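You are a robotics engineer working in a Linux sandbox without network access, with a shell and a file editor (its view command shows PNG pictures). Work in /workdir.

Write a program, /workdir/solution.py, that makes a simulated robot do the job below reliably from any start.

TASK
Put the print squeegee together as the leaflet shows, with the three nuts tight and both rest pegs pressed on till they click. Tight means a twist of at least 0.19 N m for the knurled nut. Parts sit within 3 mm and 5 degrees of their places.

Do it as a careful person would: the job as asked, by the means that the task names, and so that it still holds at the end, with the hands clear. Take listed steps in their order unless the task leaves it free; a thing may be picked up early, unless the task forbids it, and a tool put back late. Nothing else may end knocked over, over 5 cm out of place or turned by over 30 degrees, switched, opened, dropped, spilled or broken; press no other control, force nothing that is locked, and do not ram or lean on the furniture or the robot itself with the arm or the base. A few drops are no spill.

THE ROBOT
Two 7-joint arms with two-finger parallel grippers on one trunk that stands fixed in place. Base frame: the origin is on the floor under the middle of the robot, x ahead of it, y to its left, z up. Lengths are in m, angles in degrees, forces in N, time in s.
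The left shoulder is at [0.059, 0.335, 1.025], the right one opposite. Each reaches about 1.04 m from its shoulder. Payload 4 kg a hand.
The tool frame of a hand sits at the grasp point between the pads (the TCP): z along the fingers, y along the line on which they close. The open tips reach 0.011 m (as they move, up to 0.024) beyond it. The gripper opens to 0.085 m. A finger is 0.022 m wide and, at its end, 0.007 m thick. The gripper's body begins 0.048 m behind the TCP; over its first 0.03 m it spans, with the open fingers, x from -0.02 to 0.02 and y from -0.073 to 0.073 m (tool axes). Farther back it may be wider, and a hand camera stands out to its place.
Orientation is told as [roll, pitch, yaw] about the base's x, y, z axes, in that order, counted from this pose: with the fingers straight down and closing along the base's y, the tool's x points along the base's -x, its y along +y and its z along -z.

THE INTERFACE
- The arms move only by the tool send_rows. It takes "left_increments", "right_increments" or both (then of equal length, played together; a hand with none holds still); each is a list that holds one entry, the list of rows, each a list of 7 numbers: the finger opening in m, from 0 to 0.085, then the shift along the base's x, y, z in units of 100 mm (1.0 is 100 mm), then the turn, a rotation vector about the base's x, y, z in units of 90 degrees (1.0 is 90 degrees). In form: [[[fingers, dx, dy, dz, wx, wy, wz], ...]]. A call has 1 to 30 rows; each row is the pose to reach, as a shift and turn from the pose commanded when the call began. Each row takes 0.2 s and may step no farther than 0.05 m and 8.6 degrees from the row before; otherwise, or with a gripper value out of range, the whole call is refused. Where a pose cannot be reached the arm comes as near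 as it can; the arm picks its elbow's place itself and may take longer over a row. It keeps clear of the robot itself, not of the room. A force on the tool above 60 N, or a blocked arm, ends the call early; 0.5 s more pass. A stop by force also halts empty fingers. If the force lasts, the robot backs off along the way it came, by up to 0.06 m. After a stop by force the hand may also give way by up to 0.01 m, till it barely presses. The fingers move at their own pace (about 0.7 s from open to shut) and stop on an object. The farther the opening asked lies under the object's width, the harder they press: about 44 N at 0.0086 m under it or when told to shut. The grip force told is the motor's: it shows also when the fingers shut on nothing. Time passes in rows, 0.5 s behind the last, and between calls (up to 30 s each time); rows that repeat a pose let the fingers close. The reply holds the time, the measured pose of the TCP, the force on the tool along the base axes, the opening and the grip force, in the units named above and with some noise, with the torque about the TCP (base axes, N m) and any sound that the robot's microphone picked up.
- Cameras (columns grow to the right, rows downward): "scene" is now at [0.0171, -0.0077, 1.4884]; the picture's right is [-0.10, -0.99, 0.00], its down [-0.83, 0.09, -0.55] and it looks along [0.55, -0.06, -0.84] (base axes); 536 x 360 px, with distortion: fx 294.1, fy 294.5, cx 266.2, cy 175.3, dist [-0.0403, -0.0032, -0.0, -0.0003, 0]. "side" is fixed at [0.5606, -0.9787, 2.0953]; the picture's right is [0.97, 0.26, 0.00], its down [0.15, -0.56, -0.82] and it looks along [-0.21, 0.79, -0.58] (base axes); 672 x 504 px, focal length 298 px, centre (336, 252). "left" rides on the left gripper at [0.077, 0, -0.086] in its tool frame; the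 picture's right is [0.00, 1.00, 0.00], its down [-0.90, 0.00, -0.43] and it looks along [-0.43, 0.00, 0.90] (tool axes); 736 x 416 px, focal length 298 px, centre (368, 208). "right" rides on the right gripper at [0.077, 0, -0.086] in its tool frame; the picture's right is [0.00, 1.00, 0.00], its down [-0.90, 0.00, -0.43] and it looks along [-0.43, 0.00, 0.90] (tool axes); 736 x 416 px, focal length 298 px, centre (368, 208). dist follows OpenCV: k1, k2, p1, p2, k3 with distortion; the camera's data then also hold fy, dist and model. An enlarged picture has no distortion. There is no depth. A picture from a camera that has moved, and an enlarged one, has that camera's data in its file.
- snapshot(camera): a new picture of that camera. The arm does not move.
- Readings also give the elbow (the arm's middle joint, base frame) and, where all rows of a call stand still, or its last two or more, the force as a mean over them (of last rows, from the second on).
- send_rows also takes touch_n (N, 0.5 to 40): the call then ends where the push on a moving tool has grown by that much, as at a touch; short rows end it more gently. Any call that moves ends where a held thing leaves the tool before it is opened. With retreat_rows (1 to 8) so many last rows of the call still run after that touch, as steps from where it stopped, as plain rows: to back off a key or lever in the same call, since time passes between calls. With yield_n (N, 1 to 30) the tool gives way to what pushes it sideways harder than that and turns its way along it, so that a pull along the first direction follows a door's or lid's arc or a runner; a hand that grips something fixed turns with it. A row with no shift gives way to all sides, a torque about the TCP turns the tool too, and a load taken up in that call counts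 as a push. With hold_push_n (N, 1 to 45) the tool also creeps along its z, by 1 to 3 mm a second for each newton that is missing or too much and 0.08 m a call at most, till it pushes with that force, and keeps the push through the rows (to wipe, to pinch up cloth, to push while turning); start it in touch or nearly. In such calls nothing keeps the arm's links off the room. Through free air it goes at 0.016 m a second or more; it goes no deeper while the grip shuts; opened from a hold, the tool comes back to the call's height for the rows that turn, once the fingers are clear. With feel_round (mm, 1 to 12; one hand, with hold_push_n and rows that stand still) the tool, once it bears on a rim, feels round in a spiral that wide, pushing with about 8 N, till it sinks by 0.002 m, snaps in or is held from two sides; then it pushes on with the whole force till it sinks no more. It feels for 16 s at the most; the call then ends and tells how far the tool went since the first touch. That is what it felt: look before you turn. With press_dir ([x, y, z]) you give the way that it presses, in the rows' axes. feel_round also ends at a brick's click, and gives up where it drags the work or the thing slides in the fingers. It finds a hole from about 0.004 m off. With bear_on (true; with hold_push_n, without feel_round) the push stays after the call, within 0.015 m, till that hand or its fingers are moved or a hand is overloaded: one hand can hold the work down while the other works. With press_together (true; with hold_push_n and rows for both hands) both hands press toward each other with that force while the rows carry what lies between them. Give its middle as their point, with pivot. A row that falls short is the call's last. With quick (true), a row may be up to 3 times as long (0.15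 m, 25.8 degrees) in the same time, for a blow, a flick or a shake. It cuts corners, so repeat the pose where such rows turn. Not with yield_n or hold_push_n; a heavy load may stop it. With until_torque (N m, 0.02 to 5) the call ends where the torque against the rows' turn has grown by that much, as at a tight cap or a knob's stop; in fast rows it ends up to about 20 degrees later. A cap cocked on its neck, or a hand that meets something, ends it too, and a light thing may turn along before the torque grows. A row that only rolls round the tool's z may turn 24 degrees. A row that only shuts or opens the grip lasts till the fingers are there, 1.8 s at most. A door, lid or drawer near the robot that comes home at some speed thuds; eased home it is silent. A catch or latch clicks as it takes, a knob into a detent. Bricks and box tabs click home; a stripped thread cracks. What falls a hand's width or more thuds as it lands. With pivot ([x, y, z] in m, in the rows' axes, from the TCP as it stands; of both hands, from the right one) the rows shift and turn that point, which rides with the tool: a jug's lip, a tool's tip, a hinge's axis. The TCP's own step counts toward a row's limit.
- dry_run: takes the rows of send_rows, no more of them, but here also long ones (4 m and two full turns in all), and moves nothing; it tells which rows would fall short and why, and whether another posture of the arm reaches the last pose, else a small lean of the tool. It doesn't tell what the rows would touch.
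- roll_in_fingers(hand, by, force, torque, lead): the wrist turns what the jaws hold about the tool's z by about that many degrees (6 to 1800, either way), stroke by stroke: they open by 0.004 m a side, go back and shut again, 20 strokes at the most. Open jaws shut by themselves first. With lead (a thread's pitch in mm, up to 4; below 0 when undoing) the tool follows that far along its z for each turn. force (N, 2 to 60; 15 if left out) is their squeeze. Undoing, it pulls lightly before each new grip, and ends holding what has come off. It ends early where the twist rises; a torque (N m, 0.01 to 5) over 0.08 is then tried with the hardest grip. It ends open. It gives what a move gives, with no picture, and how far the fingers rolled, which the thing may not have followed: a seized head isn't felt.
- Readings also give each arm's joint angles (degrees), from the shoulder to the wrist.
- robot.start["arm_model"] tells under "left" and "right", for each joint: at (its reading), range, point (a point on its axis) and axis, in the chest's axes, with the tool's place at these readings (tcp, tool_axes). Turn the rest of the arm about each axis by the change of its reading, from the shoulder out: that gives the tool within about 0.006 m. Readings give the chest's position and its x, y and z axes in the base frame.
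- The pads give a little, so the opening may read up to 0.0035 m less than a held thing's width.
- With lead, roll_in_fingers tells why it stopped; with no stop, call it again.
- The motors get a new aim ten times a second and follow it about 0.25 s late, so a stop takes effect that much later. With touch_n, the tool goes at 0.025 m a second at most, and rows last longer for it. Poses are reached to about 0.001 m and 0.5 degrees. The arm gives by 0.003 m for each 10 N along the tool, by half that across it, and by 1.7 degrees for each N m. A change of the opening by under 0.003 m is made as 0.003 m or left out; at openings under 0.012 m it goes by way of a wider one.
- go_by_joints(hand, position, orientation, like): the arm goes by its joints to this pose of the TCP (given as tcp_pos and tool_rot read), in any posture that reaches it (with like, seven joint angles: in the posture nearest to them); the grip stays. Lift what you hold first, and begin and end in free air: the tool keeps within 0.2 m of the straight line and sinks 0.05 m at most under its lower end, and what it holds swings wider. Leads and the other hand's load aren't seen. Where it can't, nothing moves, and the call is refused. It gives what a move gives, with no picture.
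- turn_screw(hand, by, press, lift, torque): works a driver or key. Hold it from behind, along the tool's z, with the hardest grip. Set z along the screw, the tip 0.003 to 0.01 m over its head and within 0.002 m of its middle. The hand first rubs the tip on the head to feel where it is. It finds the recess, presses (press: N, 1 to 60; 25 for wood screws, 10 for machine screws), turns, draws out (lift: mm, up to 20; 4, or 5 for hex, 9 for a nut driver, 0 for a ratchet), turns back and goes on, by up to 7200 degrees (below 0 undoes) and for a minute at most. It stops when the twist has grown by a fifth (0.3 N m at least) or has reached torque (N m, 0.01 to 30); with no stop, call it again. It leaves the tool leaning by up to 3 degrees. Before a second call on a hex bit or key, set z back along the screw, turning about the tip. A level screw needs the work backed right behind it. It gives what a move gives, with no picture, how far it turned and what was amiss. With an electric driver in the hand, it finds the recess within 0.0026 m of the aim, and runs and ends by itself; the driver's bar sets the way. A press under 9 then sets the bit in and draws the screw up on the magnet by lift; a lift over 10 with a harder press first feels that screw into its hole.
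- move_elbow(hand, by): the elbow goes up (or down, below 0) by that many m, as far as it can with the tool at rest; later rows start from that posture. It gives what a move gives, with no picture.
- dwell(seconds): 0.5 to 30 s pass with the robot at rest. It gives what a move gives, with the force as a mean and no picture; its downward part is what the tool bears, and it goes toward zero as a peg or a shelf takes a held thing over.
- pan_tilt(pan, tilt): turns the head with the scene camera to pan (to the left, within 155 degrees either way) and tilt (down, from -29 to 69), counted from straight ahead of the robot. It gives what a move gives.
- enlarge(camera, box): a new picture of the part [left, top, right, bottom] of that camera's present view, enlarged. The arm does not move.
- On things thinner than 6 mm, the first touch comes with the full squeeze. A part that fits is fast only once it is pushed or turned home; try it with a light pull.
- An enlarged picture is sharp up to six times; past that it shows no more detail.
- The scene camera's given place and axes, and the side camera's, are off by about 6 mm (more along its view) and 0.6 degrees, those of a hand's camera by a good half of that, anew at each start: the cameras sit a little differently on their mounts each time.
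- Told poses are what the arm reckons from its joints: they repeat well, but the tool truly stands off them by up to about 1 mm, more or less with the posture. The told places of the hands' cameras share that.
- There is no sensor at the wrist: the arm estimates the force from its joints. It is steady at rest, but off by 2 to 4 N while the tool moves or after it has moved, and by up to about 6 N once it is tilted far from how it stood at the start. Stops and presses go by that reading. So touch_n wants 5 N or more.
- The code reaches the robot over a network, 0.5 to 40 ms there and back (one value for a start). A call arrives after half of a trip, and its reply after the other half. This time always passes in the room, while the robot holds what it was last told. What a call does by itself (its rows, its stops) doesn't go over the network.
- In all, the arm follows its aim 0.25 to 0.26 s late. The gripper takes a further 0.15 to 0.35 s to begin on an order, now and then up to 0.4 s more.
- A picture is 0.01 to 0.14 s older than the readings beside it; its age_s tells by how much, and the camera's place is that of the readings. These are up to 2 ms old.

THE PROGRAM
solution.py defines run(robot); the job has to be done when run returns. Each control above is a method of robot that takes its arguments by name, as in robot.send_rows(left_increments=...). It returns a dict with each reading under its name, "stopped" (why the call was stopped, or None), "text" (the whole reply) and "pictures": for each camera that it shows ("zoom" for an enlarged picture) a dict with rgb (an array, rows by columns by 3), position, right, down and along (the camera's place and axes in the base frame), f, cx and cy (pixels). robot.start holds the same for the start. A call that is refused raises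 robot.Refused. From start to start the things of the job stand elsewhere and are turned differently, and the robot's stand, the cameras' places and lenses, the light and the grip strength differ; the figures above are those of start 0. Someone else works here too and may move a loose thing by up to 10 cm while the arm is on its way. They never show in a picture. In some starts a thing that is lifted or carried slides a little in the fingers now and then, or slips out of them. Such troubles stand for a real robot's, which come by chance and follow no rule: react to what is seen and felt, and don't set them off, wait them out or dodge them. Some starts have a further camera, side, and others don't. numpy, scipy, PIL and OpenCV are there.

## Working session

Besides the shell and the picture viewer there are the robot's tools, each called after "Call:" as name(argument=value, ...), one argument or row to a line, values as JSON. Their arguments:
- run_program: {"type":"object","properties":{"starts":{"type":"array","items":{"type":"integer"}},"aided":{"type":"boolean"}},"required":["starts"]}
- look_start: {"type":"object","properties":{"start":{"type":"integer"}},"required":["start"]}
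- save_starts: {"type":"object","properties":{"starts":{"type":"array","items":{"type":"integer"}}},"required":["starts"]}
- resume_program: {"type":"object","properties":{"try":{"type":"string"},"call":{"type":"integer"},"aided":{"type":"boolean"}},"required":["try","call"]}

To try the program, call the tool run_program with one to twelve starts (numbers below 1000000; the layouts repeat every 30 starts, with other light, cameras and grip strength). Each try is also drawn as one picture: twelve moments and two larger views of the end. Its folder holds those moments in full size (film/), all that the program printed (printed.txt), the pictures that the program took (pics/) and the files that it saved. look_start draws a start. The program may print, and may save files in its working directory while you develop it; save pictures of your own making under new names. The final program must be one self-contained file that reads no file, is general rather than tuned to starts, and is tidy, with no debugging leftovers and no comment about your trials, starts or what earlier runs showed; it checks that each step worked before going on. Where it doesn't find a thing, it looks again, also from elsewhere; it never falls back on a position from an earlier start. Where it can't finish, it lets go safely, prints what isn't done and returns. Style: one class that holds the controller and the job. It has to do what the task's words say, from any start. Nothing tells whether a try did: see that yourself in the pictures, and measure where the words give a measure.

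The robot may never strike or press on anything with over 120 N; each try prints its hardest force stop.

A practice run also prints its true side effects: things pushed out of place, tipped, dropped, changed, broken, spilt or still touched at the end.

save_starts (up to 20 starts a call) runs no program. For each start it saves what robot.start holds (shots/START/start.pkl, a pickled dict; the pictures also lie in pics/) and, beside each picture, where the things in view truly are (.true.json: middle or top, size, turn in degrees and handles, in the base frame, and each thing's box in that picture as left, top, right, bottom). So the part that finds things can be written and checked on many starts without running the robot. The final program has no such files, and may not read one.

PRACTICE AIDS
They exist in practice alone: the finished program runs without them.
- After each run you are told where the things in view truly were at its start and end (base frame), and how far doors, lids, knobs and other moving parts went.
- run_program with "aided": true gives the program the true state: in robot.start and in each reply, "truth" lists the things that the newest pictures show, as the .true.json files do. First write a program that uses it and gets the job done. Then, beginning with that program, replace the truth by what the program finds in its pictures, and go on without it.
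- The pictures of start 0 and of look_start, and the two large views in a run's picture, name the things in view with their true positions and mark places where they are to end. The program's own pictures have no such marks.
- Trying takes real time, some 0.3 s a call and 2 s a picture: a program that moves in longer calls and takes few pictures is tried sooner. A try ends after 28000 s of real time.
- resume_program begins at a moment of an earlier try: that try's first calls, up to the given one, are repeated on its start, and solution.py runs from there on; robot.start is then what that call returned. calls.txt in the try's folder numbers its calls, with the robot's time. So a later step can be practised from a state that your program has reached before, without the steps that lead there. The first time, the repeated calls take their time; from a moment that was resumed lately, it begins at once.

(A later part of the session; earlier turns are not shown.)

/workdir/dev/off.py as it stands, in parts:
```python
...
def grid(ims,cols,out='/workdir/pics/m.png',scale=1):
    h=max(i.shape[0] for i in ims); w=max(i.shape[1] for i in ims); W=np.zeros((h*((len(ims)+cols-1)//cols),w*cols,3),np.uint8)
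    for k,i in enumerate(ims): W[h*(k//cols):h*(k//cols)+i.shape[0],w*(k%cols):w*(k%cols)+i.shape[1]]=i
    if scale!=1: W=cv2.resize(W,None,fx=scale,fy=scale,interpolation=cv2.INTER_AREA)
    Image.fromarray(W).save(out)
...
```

Call:
run_program(
  starts=[20,21,22,23,24,25,26,27,28,29],
)

```text
start 20: the program ran to its end; ended at 1318 s after 499 calls; force stops 0; side effects: none; picture: runs/042_start20/film.png
truly, at the start (base frame, m): squeegee handle middle [0.621, -0.031, 0.757], turned -42.0 degrees; squeegee rubber middle [0.454, -0.02, 0.756], turned -57.0 degrees; clamp bar middle [0.626, 0.098, 0.755], turned -34.0 degrees; knurled nut middle [0.595, -0.15, 0.747], turned -10.0 degrees; knurled nut middle [0.839, -0.078, 0.747], turned 153.0 degrees; knurled nut middle [0.57, -0.218, 0.747], turned -129.0 degrees; rest peg middle [0.444, -0.122, 0.749], turned -123.0 degrees; rest peg middle [0.509, 0.111, 0.749], turned -86.0 degrees; batten rest middle [0.626, 0.098, 0.746], turned -34.0 degrees; leaflet middle [0.783, 0.19, 0.873], turned -40.0 degrees; batten rest middle [0.454, -0.02, 0.746], turned -57.0 degrees; motor plug middle [0.689, -0.352, 0.746], turned 45.0 degrees; motor plug middle [0.733, -0.308, 0.746], turned 45.0 degrees; motor plug middle [0.737, -0.356, 0.746], turned 45.0 degrees; motor plug middle [0.777, -0.265, 0.746], turned 45.0 degrees
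truly, at the end (base frame, m): squeegee handle middle [0.62, -0.034, 0.757], turned -44.0 degrees; squeegee rubber middle [0.598, -0.056, 0.752], turned -44.0 degrees; clamp bar middle [0.605, -0.049, 0.76], turned -44.0 degrees; knurled nut middle [0.54, 0.013, 0.771], turned -64.0 degrees; knurled nut middle [0.671, -0.111, 0.771], turned 88.0 degrees; knurled nut middle [0.605, -0.049, 0.771], turned 171.0 degrees; rest peg middle [0.664, -0.053, 0.776], turned 45.0 degrees; rest peg middle [0.599, 0.01, 0.776], turned -128.0 degrees; wired breadboard middle [0.71, 0.69, 0.91], turned -33.0 degrees; motor plug middle [0.689, -0.352, 0.746], turned 45.0 degrees; motor plug middle [0.737, -0.356, 0.746], turned 45.0 degrees; motor plug middle [0.733, -0.308, 0.746], turned 45.0 degrees; wire reel middle [0.838, 0.606, 0.914], turned -45.0 degrees
The squeegee is put together.

start 21: the program ran to its end; ended at 1290 s after 524 calls; force stops 0; side effects: none; picture: runs/042_start21/film.png
truly, at the start (base frame, m): squeegee handle middle [0.619, -0.063, 0.757], turned -47.0 degrees; squeegee rubber middle [0.56, -0.147, 0.756], turned -40.0 degrees; clamp bar middle [0.732, -0.039, 0.755], turned -43.0 degrees; knurled nut middle [0.772, -0.27, 0.747], turned 85.0 degrees; knurled nut middle [0.774, -0.173, 0.747], turned -165.0 degrees; knurled nut middle [0.72, -0.208, 0.747], turned 172.0 degrees; rest peg middle [0.531, -0.206, 0.749], turned -35.0 degrees; rest peg middle [0.524, 0.09, 0.749], turned -12.0 degrees; batten rest middle [0.732, -0.039, 0.746], turned -43.0 degrees; batten rest middle [0.56, -0.147, 0.746], turned -40.0 degrees; leaflet middle [0.923, 0.085, 0.873], turned -51.0 degrees
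truly, at the end (base frame, m): squeegee handle middle [0.622, -0.063, 0.757], turned -47.0 degrees; squeegee rubber middle [0.598, -0.085, 0.752], turned -47.0 degrees; clamp bar middle [0.607, -0.078, 0.76], turned -47.0 degrees; knurled nut middle [0.668, -0.143, 0.771], turned -17.0 degrees; knurled nut middle [0.607, -0.077, 0.771], turned 175.0 degrees; knurled nut middle [0.546, -0.011, 0.771], turned -175.0 degrees; rest peg middle [0.604, -0.019, 0.776], turned -88.0 degrees; rest peg middle [0.665, -0.085, 0.776], turned -114.0 degrees; wired breadboard middle [0.781, 0.619, 0.91], turned -33.0 degrees; wire reel middle [0.728, 0.757, 0.914], turned -45.0 degrees; motor plug middle [0.76, -0.423, 0.746], turned 45.0 degrees; batten rest middle [0.56, -0.147, 0.746], turned -40.0 degrees
Setback: the nut 3 is not where it was seen
The squeegee is put together.

start 22: the program ran to its end; ended at 1310 s after 499 calls; force stops 0; side effects: none; picture: runs/042_start22/film.png
truly, at the start (base frame, m): squeegee handle middle [0.597, 0.029, 0.757], turned 136.0 degrees; squeegee rubber middle [0.553, -0.075, 0.756], turned -48.0 degrees; clamp bar middle [0.679, 0.095, 0.755], turned -44.0 degrees; knurled nut middle [0.398, -0.008, 0.747], turned 47.0 degrees; knurled nut middle [0.784, -0.04, 0.747], turned 112.0 degrees; knurled nut middle [0.685, -0.171, 0.747], turned -160.0 degrees; rest peg middle [0.384, 0.041, 0.749], turned -43.0 degrees; rest peg middle [0.44, 0.093, 0.749], turned 167.0 degrees; batten rest middle [0.553, -0.075, 0.746], turned -48.0 degrees; batten rest middle [0.679, 0.095, 0.746], turned -44.0 degrees; motor plug middle [0.725, -0.317, 0.746], turned 45.0 degrees; leaflet middle [0.809, 0.238, 0.873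], turned -45.0 degrees; motor plug middle [0.768, -0.273, 0.746], turned 45.0 degrees; motor plug middle [0.772, -0.32, 0.746], turned 45.0 degrees; motor plug middle [0.812, -0.229, 0.746], turned 45.0 degrees; motor plug middle [0.816, -0.277, 0.746], turned 45.0 degrees
truly, at the end (base frame, m): squeegee handle middle [0.596, 0.026, 0.757], turned 135.0 degrees; squeegee rubber middle [0.618, 0.049, 0.752], turned 135.0 degrees; clamp bar middle [0.611, 0.041, 0.76], turned -45.0 degrees; knurled nut middle [0.674, -0.023, 0.771], turned -55.0 degrees; knurled nut middle [0.547, 0.105, 0.771], turned 145.0 degrees; knurled nut middle [0.611, 0.041, 0.771], turned 142.0 degrees; rest peg middle [0.552, 0.046, 0.776], turned -98.0 degrees; rest peg middle [0.615, -0.018, 0.776], turned -85.0 degrees; wired breadboard middle [0.746, 0.725, 0.91], turned -33.0 degrees; motor plug middle [0.725, -0.317, 0.746], turned 45.0 degrees
Setback: the peg 1 is not where it was seen
The squeegee is put together.

start 23: the program ran to its end; ended at 1386 s after 563 calls; force stops 0; side effects: none; picture: runs/042_start23/film.png
truly, at the start (base frame, m): squeegee handle middle [0.557, 0.003, 0.757], turned -45.0 degrees; squeegee rubber middle [0.515, -0.237, 0.756], turned -44.0 degrees; clamp bar middle [0.762, -0.099, 0.755], turned -48.0 degrees; knurled nut middle [0.736, -0.351, 0.747], turned -21.0 degrees; knurled nut middle [0.679, -0.226, 0.747], turned 64.0 degrees; knurled nut middle [0.753, -0.249, 0.747], turned -166.0 degrees; rest peg middle [0.545, -0.127, 0.749], turned 133.0 degrees; rest peg middle [0.576, 0.147, 0.749], turned 146.0 degrees; batten rest middle [0.515, -0.237, 0.746], turned -44.0 degrees; leaflet middle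 [0.878, 0.051, 0.873], turned -36.0 degrees; motor plug middle [0.724, -0.459, 0.746], turned 45.0 degrees
truly, at the end (base frame, m): squeegee handle middle [0.559, 0.003, 0.757], turned -45.0 degrees; squeegee rubber middle [0.537, -0.019, 0.752], turned -45.0 degrees; clamp bar middle [0.544, -0.011, 0.76], turned -45.0 degrees; knurled nut middle [0.544, -0.011, 0.771], turned -107.0 degrees; knurled nut middle [0.481, 0.053, 0.771], turned 35.0 degrees; knurled nut middle [0.607, -0.075, 0.771], turned 163.0 degrees; rest peg middle [0.603, -0.017, 0.776], turned 11.0 degrees; rest peg middle [0.539, 0.047, 0.776], turned 55.0 degrees; wired breadboard middle [0.746, 0.583, 0.91], turned -33.0 degrees; batten rest middle [0.514, -0.237, 0.746], turned -44.0 degrees; wire reel middle [0.693, 0.721, 0.914], turned -45.0 degrees; motor plug middle [0.724, -0.459, 0.746], turned 45.0 degrees; motor plug middle [0.772, -0.462, 0.746], turned 45.0 degrees; motor plug middle [0.768, -0.415, 0.746], turned 45.0 degrees
Setback: the right arm was stopped on its way: stopped in row 7 (right hand): the held thing left the tool; the commanded pose is now the measured one
Setback: the fingers missed the nut 1
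Setback: the right arm was stopped on its way: stopped in row 4 (right hand): the held thing left the tool; the commanded pose is now the measured one
The squeegee is put together.

start 24: the program ran to its end; ended at 646 s after 323 calls; force stops 0; side effects: none; picture: runs/042_start24/film.png
truly, at the start (base frame, m): squeegee handle middle [0.56, -0.078, 0.757], turned -49.0 degrees; squeegee rubber middle [0.466, -0.169, 0.756], turned -49.0 degrees; clamp bar middle [0.627, -0.022, 0.755], turned -49.0 degrees; knurled nut middle [0.83, -0.11, 0.747], turned -36.0 degrees; knurled nut middle [0.598, -0.287, 0.747], turned 9.0 degrees; knurled nut middle [0.805, -0.163, 0.747], turned -173.0 degrees; rest peg middle [0.623, 0.064, 0.749], turned -94.0 degrees; rest peg middle [0.465, 0.12, 0.749], turned -161.0 degrees; batten rest middle [0.627, -0.022, 0.746], turned -49.0 degrees; batten rest middle [0.466, -0.169, 0.746], turned -49.0 degrees; motor plug middle [0.689, -0.423, 0.746], turned 45.0 degrees; motor plug middle [0.733, -0.379, 0.746], turned 45.0 degrees; motor plug middle [0.737, -0.426, 0.746], turned 45.0 degrees; leaflet middle [0.833, 0.133, 0.873], turned -37.0 degrees; motor plug middle [0.777, -0.335, 0.746], turned 45.0 degrees; motor plug middle [0.78, -0.383, 0.746], turned 45.0 degrees
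truly, at the end (base frame, m): squeegee handle middle [0.569, -0.073, 0.757], turned -48.0 degrees; squeegee rubber middle [0.545, -0.094, 0.752], turned -48.0 degrees; clamp bar middle [0.556, -0.085, 0.77], turned -48.0 degrees; knurled nut middle [0.83, -0.11, 0.747], turned -36.0 degrees; knurled nut middle [0.598, -0.287, 0.747], turned 9.0 degrees; knurled nut middle [0.805, -0.163, 0.747], turned -173.0 degrees; rest peg middle [0.623, 0.064, 0.749], turned -94.0 degrees; rest peg middle [0.465, 0.12, 0.749], turned -161.0 degrees; wired breadboard middle [0.71, 0.619, 0.91], turned -33.0 degrees; wire reel middle [0.657, 0.757, 0.914], turned -45.0 degrees; motor plug middle [0.689, -0.423, 0.746], turned 45.0 degrees; motor plug middle [0.737, -0.426, 0.746], turned 45.0 degrees; batten rest middle [0.466, -0.169, 0.746], turned -49.0 degrees; motor plug middle [0.733, -0.379, 0.746], turned 45.0 degrees; wire reel middle [0.838, 0.536, 0.914], turned -45.0 degrees; motor plug middle [0.78, -0.383, 0.746], turned 45.0 degrees
Setback: the left arm was stopped on its way: stopped in row 7 (left hand): the held thing left the tool; the commanded pose is now the measured one
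Setback: the fingers had no room round the bar
Setback: the fingers had no room round the bar
Setback: the fingers had no room round the bar
Setback: the bar is not on the studs
Setback: the fingers had no room round the bar
Setback: the fingers had no room round the bar
Setback: the fingers had no room round the bar
Setback: the fingers had no room round the bar
Setback: the fingers had no room round the bar
Setback: the fingers had no room round the bar
Setback: the fingers had no room round the bar
Not done: bar, nut at -90 mm, nut at +0 mm, nut at +90 mm, peg at -45 mm, peg at +45 mm

start 25: the program ran to its end; ended at 1375 s after 580 calls; force stops 0; side effects: none; picture: runs/042_start25/film.png
truly, at the start (base frame, m): squeegee handle middle [0.645, -0.149, 0.757], turned -35.0 degrees; squeegee rubber middle [0.541, -0.2, 0.756], turned -45.0 degrees; clamp bar middle [0.653, 0.042, 0.755], turned -42.0 degrees; knurled nut middle [0.781, -0.329, 0.747], turned -51.0 degrees; knurled nut middle [0.66, -0.316, 0.747], turned 0.0 degrees; knurled nut middle [0.887, -0.161, 0.747], turned 19.0 degrees; rest peg middle [0.515, -0.053, 0.749], turned -9.0 degrees; rest peg middle [0.436, -0.186, 0.749], turned 1.0 degrees; batten rest middle [0.541, -0.2, 0.746], turned -45.0 degrees; batten rest middle [0.653, 0.042, 0.746], turned -42.0 degrees; leaflet middle [0.857, 0.088, 0.873], turned -37.0 degrees; motor plug middle [0.725, -0.458, 0.746], turned 45.0 degrees; motor plug middle [0.768, -0.414, 0.746], turned 45.0 degrees
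truly, at the end (base frame, m): squeegee handle middle [0.648, -0.15, 0.757], turned -35.0 degrees; squeegee rubber middle [0.63, -0.176, 0.752], turned -35.0 degrees; clamp bar middle [0.636, -0.167, 0.76], turned -35.0 degrees; knurled nut middle [0.636, -0.168, 0.771], turned 125.0 degrees; knurled nut middle [0.562, -0.116, 0.771], turned -6.0 degrees; knurled nut middle [0.709, -0.219, 0.771], turned -45.0 degrees; rest peg middle [0.694, -0.162, 0.776], turned -98.0 degrees; rest peg middle [0.621, -0.111, 0.776], turned -55.0 degrees; wired breadboard middle [0.746, 0.584, 0.91], turned -33.0 degrees; wire reel middle [0.693, 0.722, 0.914], turned -45.0 degrees; motor plug middle [0.725, -0.458, 0.746], turned 45.0 degrees; batten rest middle [0.541, -0.201, 0.746], turned -45.0 degrees; motor plug middle [0.772, -0.462, 0.746], turned 45.0 degrees; motor plug middle [0.768, -0.414, 0.746], turned 45.0 degrees
Setback: the right arm was stopped on its way: stopped in row 5 (right hand): the held thing left the tool; the commanded pose is now the measured one
Setback: the nut 2 slipped out of the fingers
The squeegee is put together.

start 26: the program ran to its end; ended at 1319 s after 496 calls; force stops 0; side effects: none; picture: runs/042_start26/film.png
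truly, at the start (base frame, m): squeegee handle middle [0.615, -0.138, 0.757], turned -40.0 degrees; squeegee rubber middle [0.509, -0.255, 0.756], turned -45.0 degrees; clamp bar middle [0.676, -0.055, 0.755], turned -51.0 degrees; knurled nut middle [0.523, -0.166, 0.747], turned 109.0 degrees; knurled nut middle [0.762, -0.415, 0.747], turned 91.0 degrees; knurled nut middle [0.721, -0.34, 0.747], turned 76.0 degrees; rest peg middle [0.41, -0.091, 0.749], turned 115.0 degrees; rest peg middle [0.673, -0.386, 0.749], turned -41.0 degrees; batten rest middle [0.509, -0.255, 0.746], turned -45.0 degrees; batten rest middle [0.676, -0.055, 0.746], turned -51.0 degrees; motor plug middle [0.724, -0.529, 0.746], turned 45.0 degrees; motor plug middle [0.768, -0.485, 0.746], turned 45.0 degrees; leaflet middle [0.883, -0.018, 0.873], turned -51.0 degrees; motor plug middle [0.772, -0.533, 0.746], turned 45.0 degrees; motor plug middle [0.812, -0.442, 0.746], turned 45.0 degrees; motor plug middle [0.816, -0.489, 0.746], turned 45.0 degrees
truly, at the end (base frame, m): squeegee handle middle [0.616, -0.141, 0.757], turned -41.0 degrees; squeegee rubber middle [0.596, -0.166, 0.752], turned -41.0 degrees; clamp bar middle [0.603, -0.157, 0.76], turned -41.0 degrees; knurled nut middle [0.535, -0.098, 0.771], turned 113.0 degrees; knurled nut middle [0.671, -0.216, 0.771], turned 30.0 degrees; knurled nut middle [0.603, -0.157, 0.771], turned 34.0 degrees; rest peg middle [0.593, -0.099, 0.776], turned 51.0 degrees; rest peg middle [0.662, -0.158, 0.776], turned -164.0 degrees; wire reel middle [0.693, 0.651, 0.914], turned -45.0 degrees; wired breadboard middle [0.746, 0.513, 0.91], turned -33.0 degrees; batten rest middle [0.509, -0.254, 0.746], turned -45.0 degrees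; motor plug middle [0.724, -0.529, 0.746], turned 45.0 degrees; motor plug middle [0.768, -0.485, 0.746], turned 45.0 degrees; motor plug middle [0.772, -0.533, 0.746], turned 45.0 degrees
Setback: the nut 1 is not where it was seen
The squeegee is put together.

start 27: the program ran to its end; ended at 1323 s after 517 calls; force stops 0; side effects: none; picture: runs/042_start27/film.png
truly, at the start (base frame, m): squeegee handle middle [0.616, -0.096, 0.757], turned -33.0 degrees; squeegee rubber middle [0.528, -0.178, 0.756], turned -49.0 degrees; clamp bar middle [0.689, 0.001, 0.755], turned -47.0 degrees; knurled nut middle [0.901, -0.133, 0.747], turned 49.0 degrees; knurled nut middle [0.689, -0.279, 0.747], turned 17.0 degrees; knurled nut middle [0.475, -0.223, 0.747], turned -118.0 degrees; rest peg middle [0.519, 0.123, 0.749], turned 52.0 degrees; rest peg middle [0.563, 0.104, 0.749], turned 113.0 degrees; leaflet middle [0.786, 0.152, 0.873], turned -34.0 degrees; batten rest middle [0.689, 0.001, 0.746], turned -47.0 degrees; batten rest middle [0.528, -0.178, 0.746], turned -49.0 degrees; motor plug middle [0.689, -0.423, 0.746], turned 45.0 degrees; motor plug middle [0.733, -0.379, 0.746], turned 45.0 degrees; motor plug middle [0.737, -0.426, 0.746], turned 45.0 degrees
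truly, at the end (base frame, m): squeegee handle middle [0.611, -0.1, 0.757], turned -33.0 degrees; squeegee rubber middle [0.594, -0.127, 0.752], turned -33.0 degrees; clamp bar middle [0.6, -0.118, 0.76], turned -33.0 degrees; knurled nut middle [0.675, -0.167, 0.771], turned -31.0 degrees; knurled nut middle [0.6, -0.117, 0.771], turned -40.0 degrees; knurled nut middle [0.525, -0.068, 0.771], turned -173.0 degrees; rest peg middle [0.583, -0.061, 0.776], turned 140.0 degrees; rest peg middle [0.658, -0.11, 0.776], turned -64.0 degrees; wired breadboard middle [0.71, 0.619, 0.91], turned -33.0 degrees; wire reel middle [0.657, 0.757, 0.914], turned -45.0 degrees; motor plug middle [0.689, -0.423, 0.746], turned 45.0 degrees; motor plug middle [0.737, -0.426, 0.746], turned 45.0 degrees; batten rest middle [0.527, -0.179, 0.746], turned -49.0 degrees; motor plug middle [0.733, -0.379, 0.746], turned 45.0 degrees; wire reel middle [0.838, 0.536, 0.914], turned -45.0 degrees; motor plug middle [0.78, -0.383, 0.746], turned 45.0 degrees
The squeegee is put together.

start 28: the program ran to its end; ended at 1268 s after 511 calls; force stops 0; side effects: none; picture: runs/042_start28/film.png
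truly, at the start (base frame, m): squeegee handle middle [0.58, -0.08, 0.757], turned -45.0 degrees; squeegee rubber middle [0.468, -0.1, 0.756], turned -44.0 degrees; clamp bar middle [0.687, -0.039, 0.755], turned -47.0 degrees; knurled nut middle [0.601, -0.265, 0.747], turned -171.0 degrees; knurled nut middle [0.655, -0.29, 0.747], turned 84.0 degrees; knurled nut middle [0.516, -0.253, 0.747], turned 90.0 degrees; rest peg middle [0.546, 0.101, 0.749], turned 21.0 degrees; rest peg middle [0.386, -0.137, 0.749], turned -11.0 degrees; leaflet middle [0.774, 0.163, 0.873], turned -38.0 degrees; batten rest middle [0.468, -0.1, 0.746], turned -44.0 degrees; batten rest middle [0.687, -0.039, 0.746], turned -47.0 degrees; motor plug middle [0.689, -0.423, 0.746], turned 45.0 degrees; motor plug middle [0.733, -0.379, 0.746], turned 45.0 degrees; motor plug middle [0.777, -0.335, 0.746], turned 45.0 degrees; motor plug middle [0.737, -0.426, 0.746], turned 45.0 degrees
truly, at the end (base frame, m): squeegee handle middle [0.577, -0.084, 0.757], turned -44.0 degrees; squeegee rubber middle [0.555, -0.106, 0.752], turned -44.0 degrees; clamp bar middle [0.563, -0.099, 0.76], turned -45.0 degrees; knurled nut middle [0.562, -0.099, 0.771], turned 138.0 degrees; knurled nut middle [0.627, -0.162, 0.771], turned 23.0 degrees; knurled nut middle [0.498, -0.036, 0.771], turned 36.0 degrees; rest peg middle [0.621, -0.103, 0.776], turned 82.0 degrees; rest peg middle [0.557, -0.04, 0.776], turned -154.0 degrees; wired breadboard middle [0.71, 0.619, 0.91], turned -33.0 degrees; wire reel middle [0.657, 0.757, 0.914], turned -45.0 degrees; motor plug middle [0.689, -0.423, 0.746], turned 45.0 degrees; motor plug middle [0.737, -0.426, 0.746], turned 45.0 degrees; motor plug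 middle [0.733, -0.379, 0.746], turned 45.0 degrees; wire reel middle [0.838, 0.536, 0.914], turned -45.0 degrees; motor plug middle [0.78, -0.383, 0.746], turned 45.0 degrees
The squeegee is put together.

start 29: the program ran to its end; ended at 1219 s after 475 calls; force stops 0; side effects: none; picture: runs/042_start29/film.png
truly, at the start (base frame, m): squeegee handle middle [0.63, -0.188, 0.757], turned -28.0 degrees; squeegee rubber middle [0.523, -0.286, 0.756], turned -43.0 degrees; clamp bar middle [0.704, -0.102, 0.755], turned -45.0 degrees; knurled nut middle [0.694, -0.394, 0.747], turned -14.0 degrees; knurled nut middle [0.827, -0.242, 0.747], turned 74.0 degrees; knurled nut middle [0.68, -0.455, 0.747], turned 58.0 degrees; rest peg middle [0.488, -0.035, 0.749], turned 74.0 degrees; rest peg middle [0.42, -0.042, 0.749], turned 134.0 degrees; batten rest middle [0.523, -0.286, 0.746], turned -43.0 degrees; batten rest middle [0.704, -0.102, 0.746], turned -45.0 degrees; motor plug middle [0.725, -0.529, 0.746], turned 45.0 degrees; motor plug middle [0.768, -0.485, 0.746], turned 45.0 degrees; motor plug middle [0.772, -0.532, 0.746], turned 45.0 degrees; motor plug middle [0.812, -0.441, 0.746], turned 45.0 degrees; motor plug middle [0.816, -0.489, 0.746], turned 45.0 degrees; leaflet middle [0.87, -0.02, 0.873], turned -56.0 degrees
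truly, at the end (base frame, m): squeegee handle middle [0.63, -0.189, 0.757], turned -29.0 degrees; squeegee rubber middle [0.614, -0.217, 0.752], turned -29.0 degrees; clamp bar middle [0.619, -0.207, 0.76], turned -29.0 degrees; knurled nut middle [0.699, -0.251, 0.771], turned -96.0 degrees; knurled nut middle [0.541, -0.164, 0.771], turned 51.0 degrees; knurled nut middle [0.62, -0.207, 0.771], turned -22.0 degrees; rest peg middle [0.678, -0.196, 0.776], turned 129.0 degrees; rest peg middle [0.599, -0.152, 0.776], turned 60.0 degrees; wire reel middle [0.693, 0.651, 0.914], turned -45.0 degrees; batten rest middle [0.523, -0.286, 0.746], turned -43.0 degrees; wired breadboard middle [0.746, 0.513, 0.91], turned -33.0 degrees; motor plug middle [0.725, -0.529, 0.746], turned 45.0 degrees; motor plug middle [0.768, -0.485, 0.746], turned 45.0 degrees; motor plug middle [0.772, -0.532, 0.746], turned 45.0 degrees
The squeegee is put together.
```

```bash
cd /workdir && cp solution.py dev/clean_042.py && cp -r src src_042 && ls runs/042_start24 runs/042_start24/pics | head -12; ls runs/042_start24/pics/*.png | wc -l; grep -n "enlarge" runs/042_start24/calls.txt | awk '{printf "%s@%s ", $1,$2}' | sed 's/[0-9]*://g'
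```

```text
runs/042_start24:
calls.txt
film
film.png
pics
printed.txt
solution.py

runs/042_start24/pics:
000_left.json
000_left.png
000_right.json
84
8@9.6 10@15.7 12@16.9 14@19.1 17@25.2 20@29.7 23@35.5 26@40.0 29@45.4 32@49.8 35@54.5 38@60.0 43@72.4 46@77.5 49@81.8 52@87.3 55@92.8 58@97.3 61@103.4 64@108.6 68@117.7 70@118.7 72@119.9 74@125.7 76@126.9 78@129.1 81@135.7 88@144.2 91@146.6 94@149.6 104@162.4 107@168.5 114@177.5 117@180.9 122@189.9 124@195.9 126@200.2 129@205.2 139@230.8 141@236.9 143@241.1 146@246.2 157@272.6 159@278.5 161@282.6 164@287.5 177@317.1 179@322.7 181@326.9 184@332.0 192@346.9 195@352.1 197@357.8 199@362.1 202@367.2 213@393.5 215@399.2 217@403.4 220@408.4 230@433.4 232@439.0 234@443.2 237@448.3 250@477.4 252@483.1 254@487.4 257@492.5 270@520.9 272@526.5 274@530.9 277@535.9 286@560.0 288@566.0 290@570.3 293@575.2 308@606.0 310@611.9 312@616.3 315@621.4 
```

View /workdir/runs/042_start24/film.png

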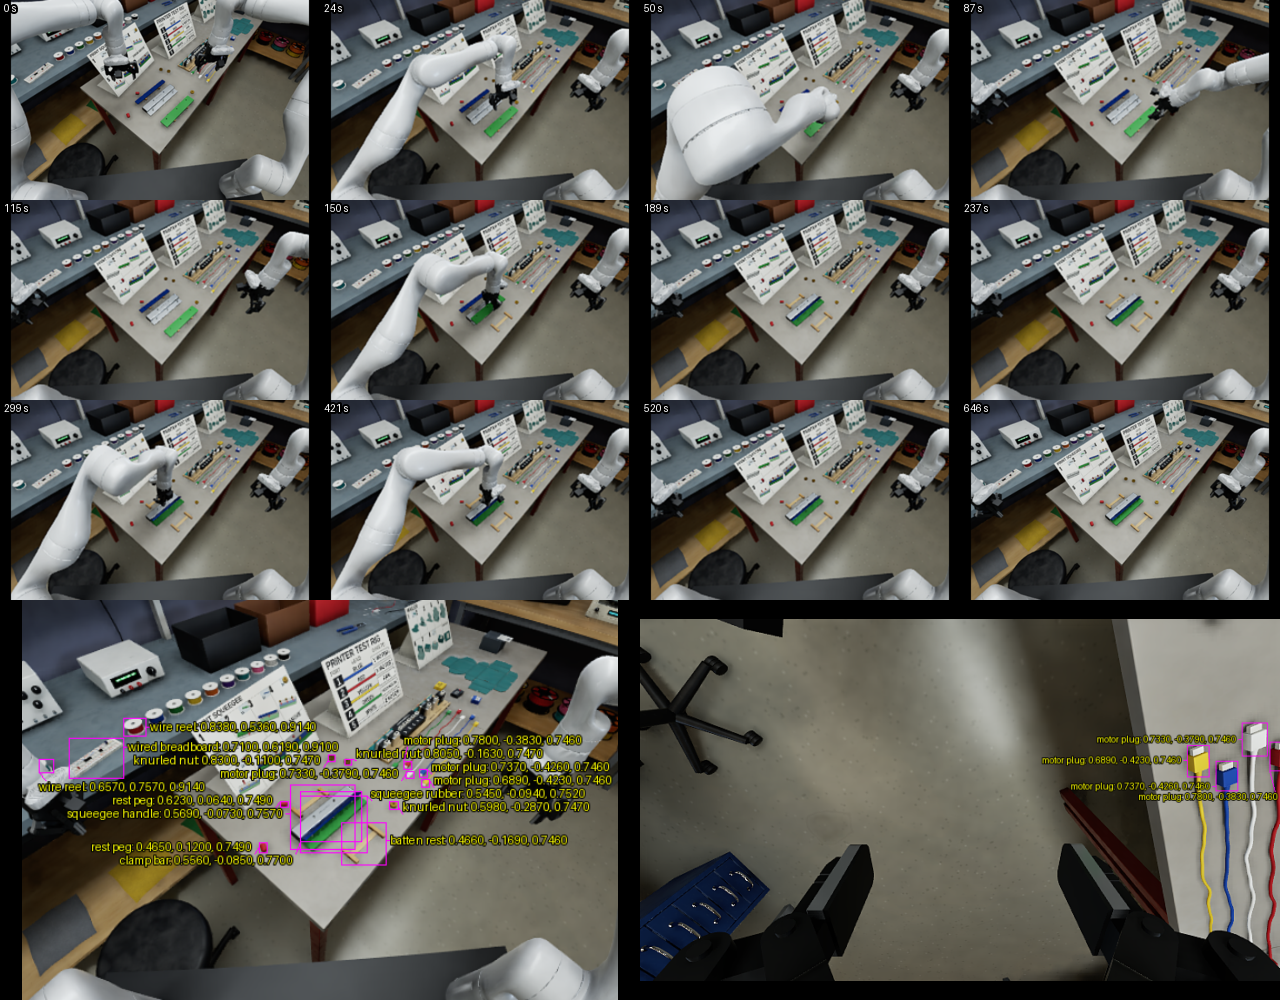

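```bash
cd /workdir && ls runs/042_start24/pics/*.png | sed 's/.*\///' | tail -46 | tr '\n' ' '; python3 - <<'E'
import glob,sys
sys.path.insert(0,'/workdir/dev')
from off import *
fs=sorted(glob.glob('/workdir/runs/042_start24/pics/*.png'))
js=[json.load(open(f[:-3]+'json')) for f in fs]
hand=[f for f,j in zip(fs,js) if j['position'][2]<1.2][-12:]
print(hand)
grid([np.array(Image.open(f).convert('RGB')) for f in hand[:6]+hand[-2:]],2,scale=0.85)
E
```

```text
141_zoom.png 147_zoom.png 149_zoom.png 152_zoom.png 155_zoom.png 167_zoom.png 170_zoom.png 172_zoom.png 175_zoom.png 188_zoom.png 190_zoom.png 193_zoom.png 196_zoom.png 211_zoom.png 213_zoom.png 215_zoom.png 219_zoom.png 227_zoom.png 231_zoom.png 233_zoom.png 235_zoom.png 238_zoom.png 250_zoom.png 253_zoom.png 255_zoom.png 258_zoom.png 269_zoom.png 271_zoom.png 274_zoom.png 277_zoom.png 291_zoom.png 293_zoom.png 295_zoom.png 299_zoom.png 313_zoom.png 315_zoom.png 317_zoom.png 320_zoom.png 330_zoom.png 332_zoom.png 334_zoom.png 337_zoom.png 353_zoom.png 355_zoom.png 358_zoom.png 361_zoom.png ['/workdir/runs/042_start24/pics/155_zoom.png', '/workdir/runs/042_start24/pics/175_zoom.png', '/workdir/runs/042_start24/pics/196_zoom.png', '/workdir/runs/042_start24/pics/219_zoom.png', '/workdir/runs/042_start24/pics/227_zoom.png', '/workdir/runs/042_start24/pics/238_zoom.png', '/workdir/runs/042_start24/pics/258_zoom.png', '/workdir/runs/042_start24/pics/277_zoom.png', '/workdir/runs/042_start24/pics/299_zoom.png', '/workdir/runs/042_start24/pics/320_zoom.png', '/workdir/runs/042_start24/pics/337_zoom.png', '/workdir/runs/042_start24/pics/361_zoom.png']
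```

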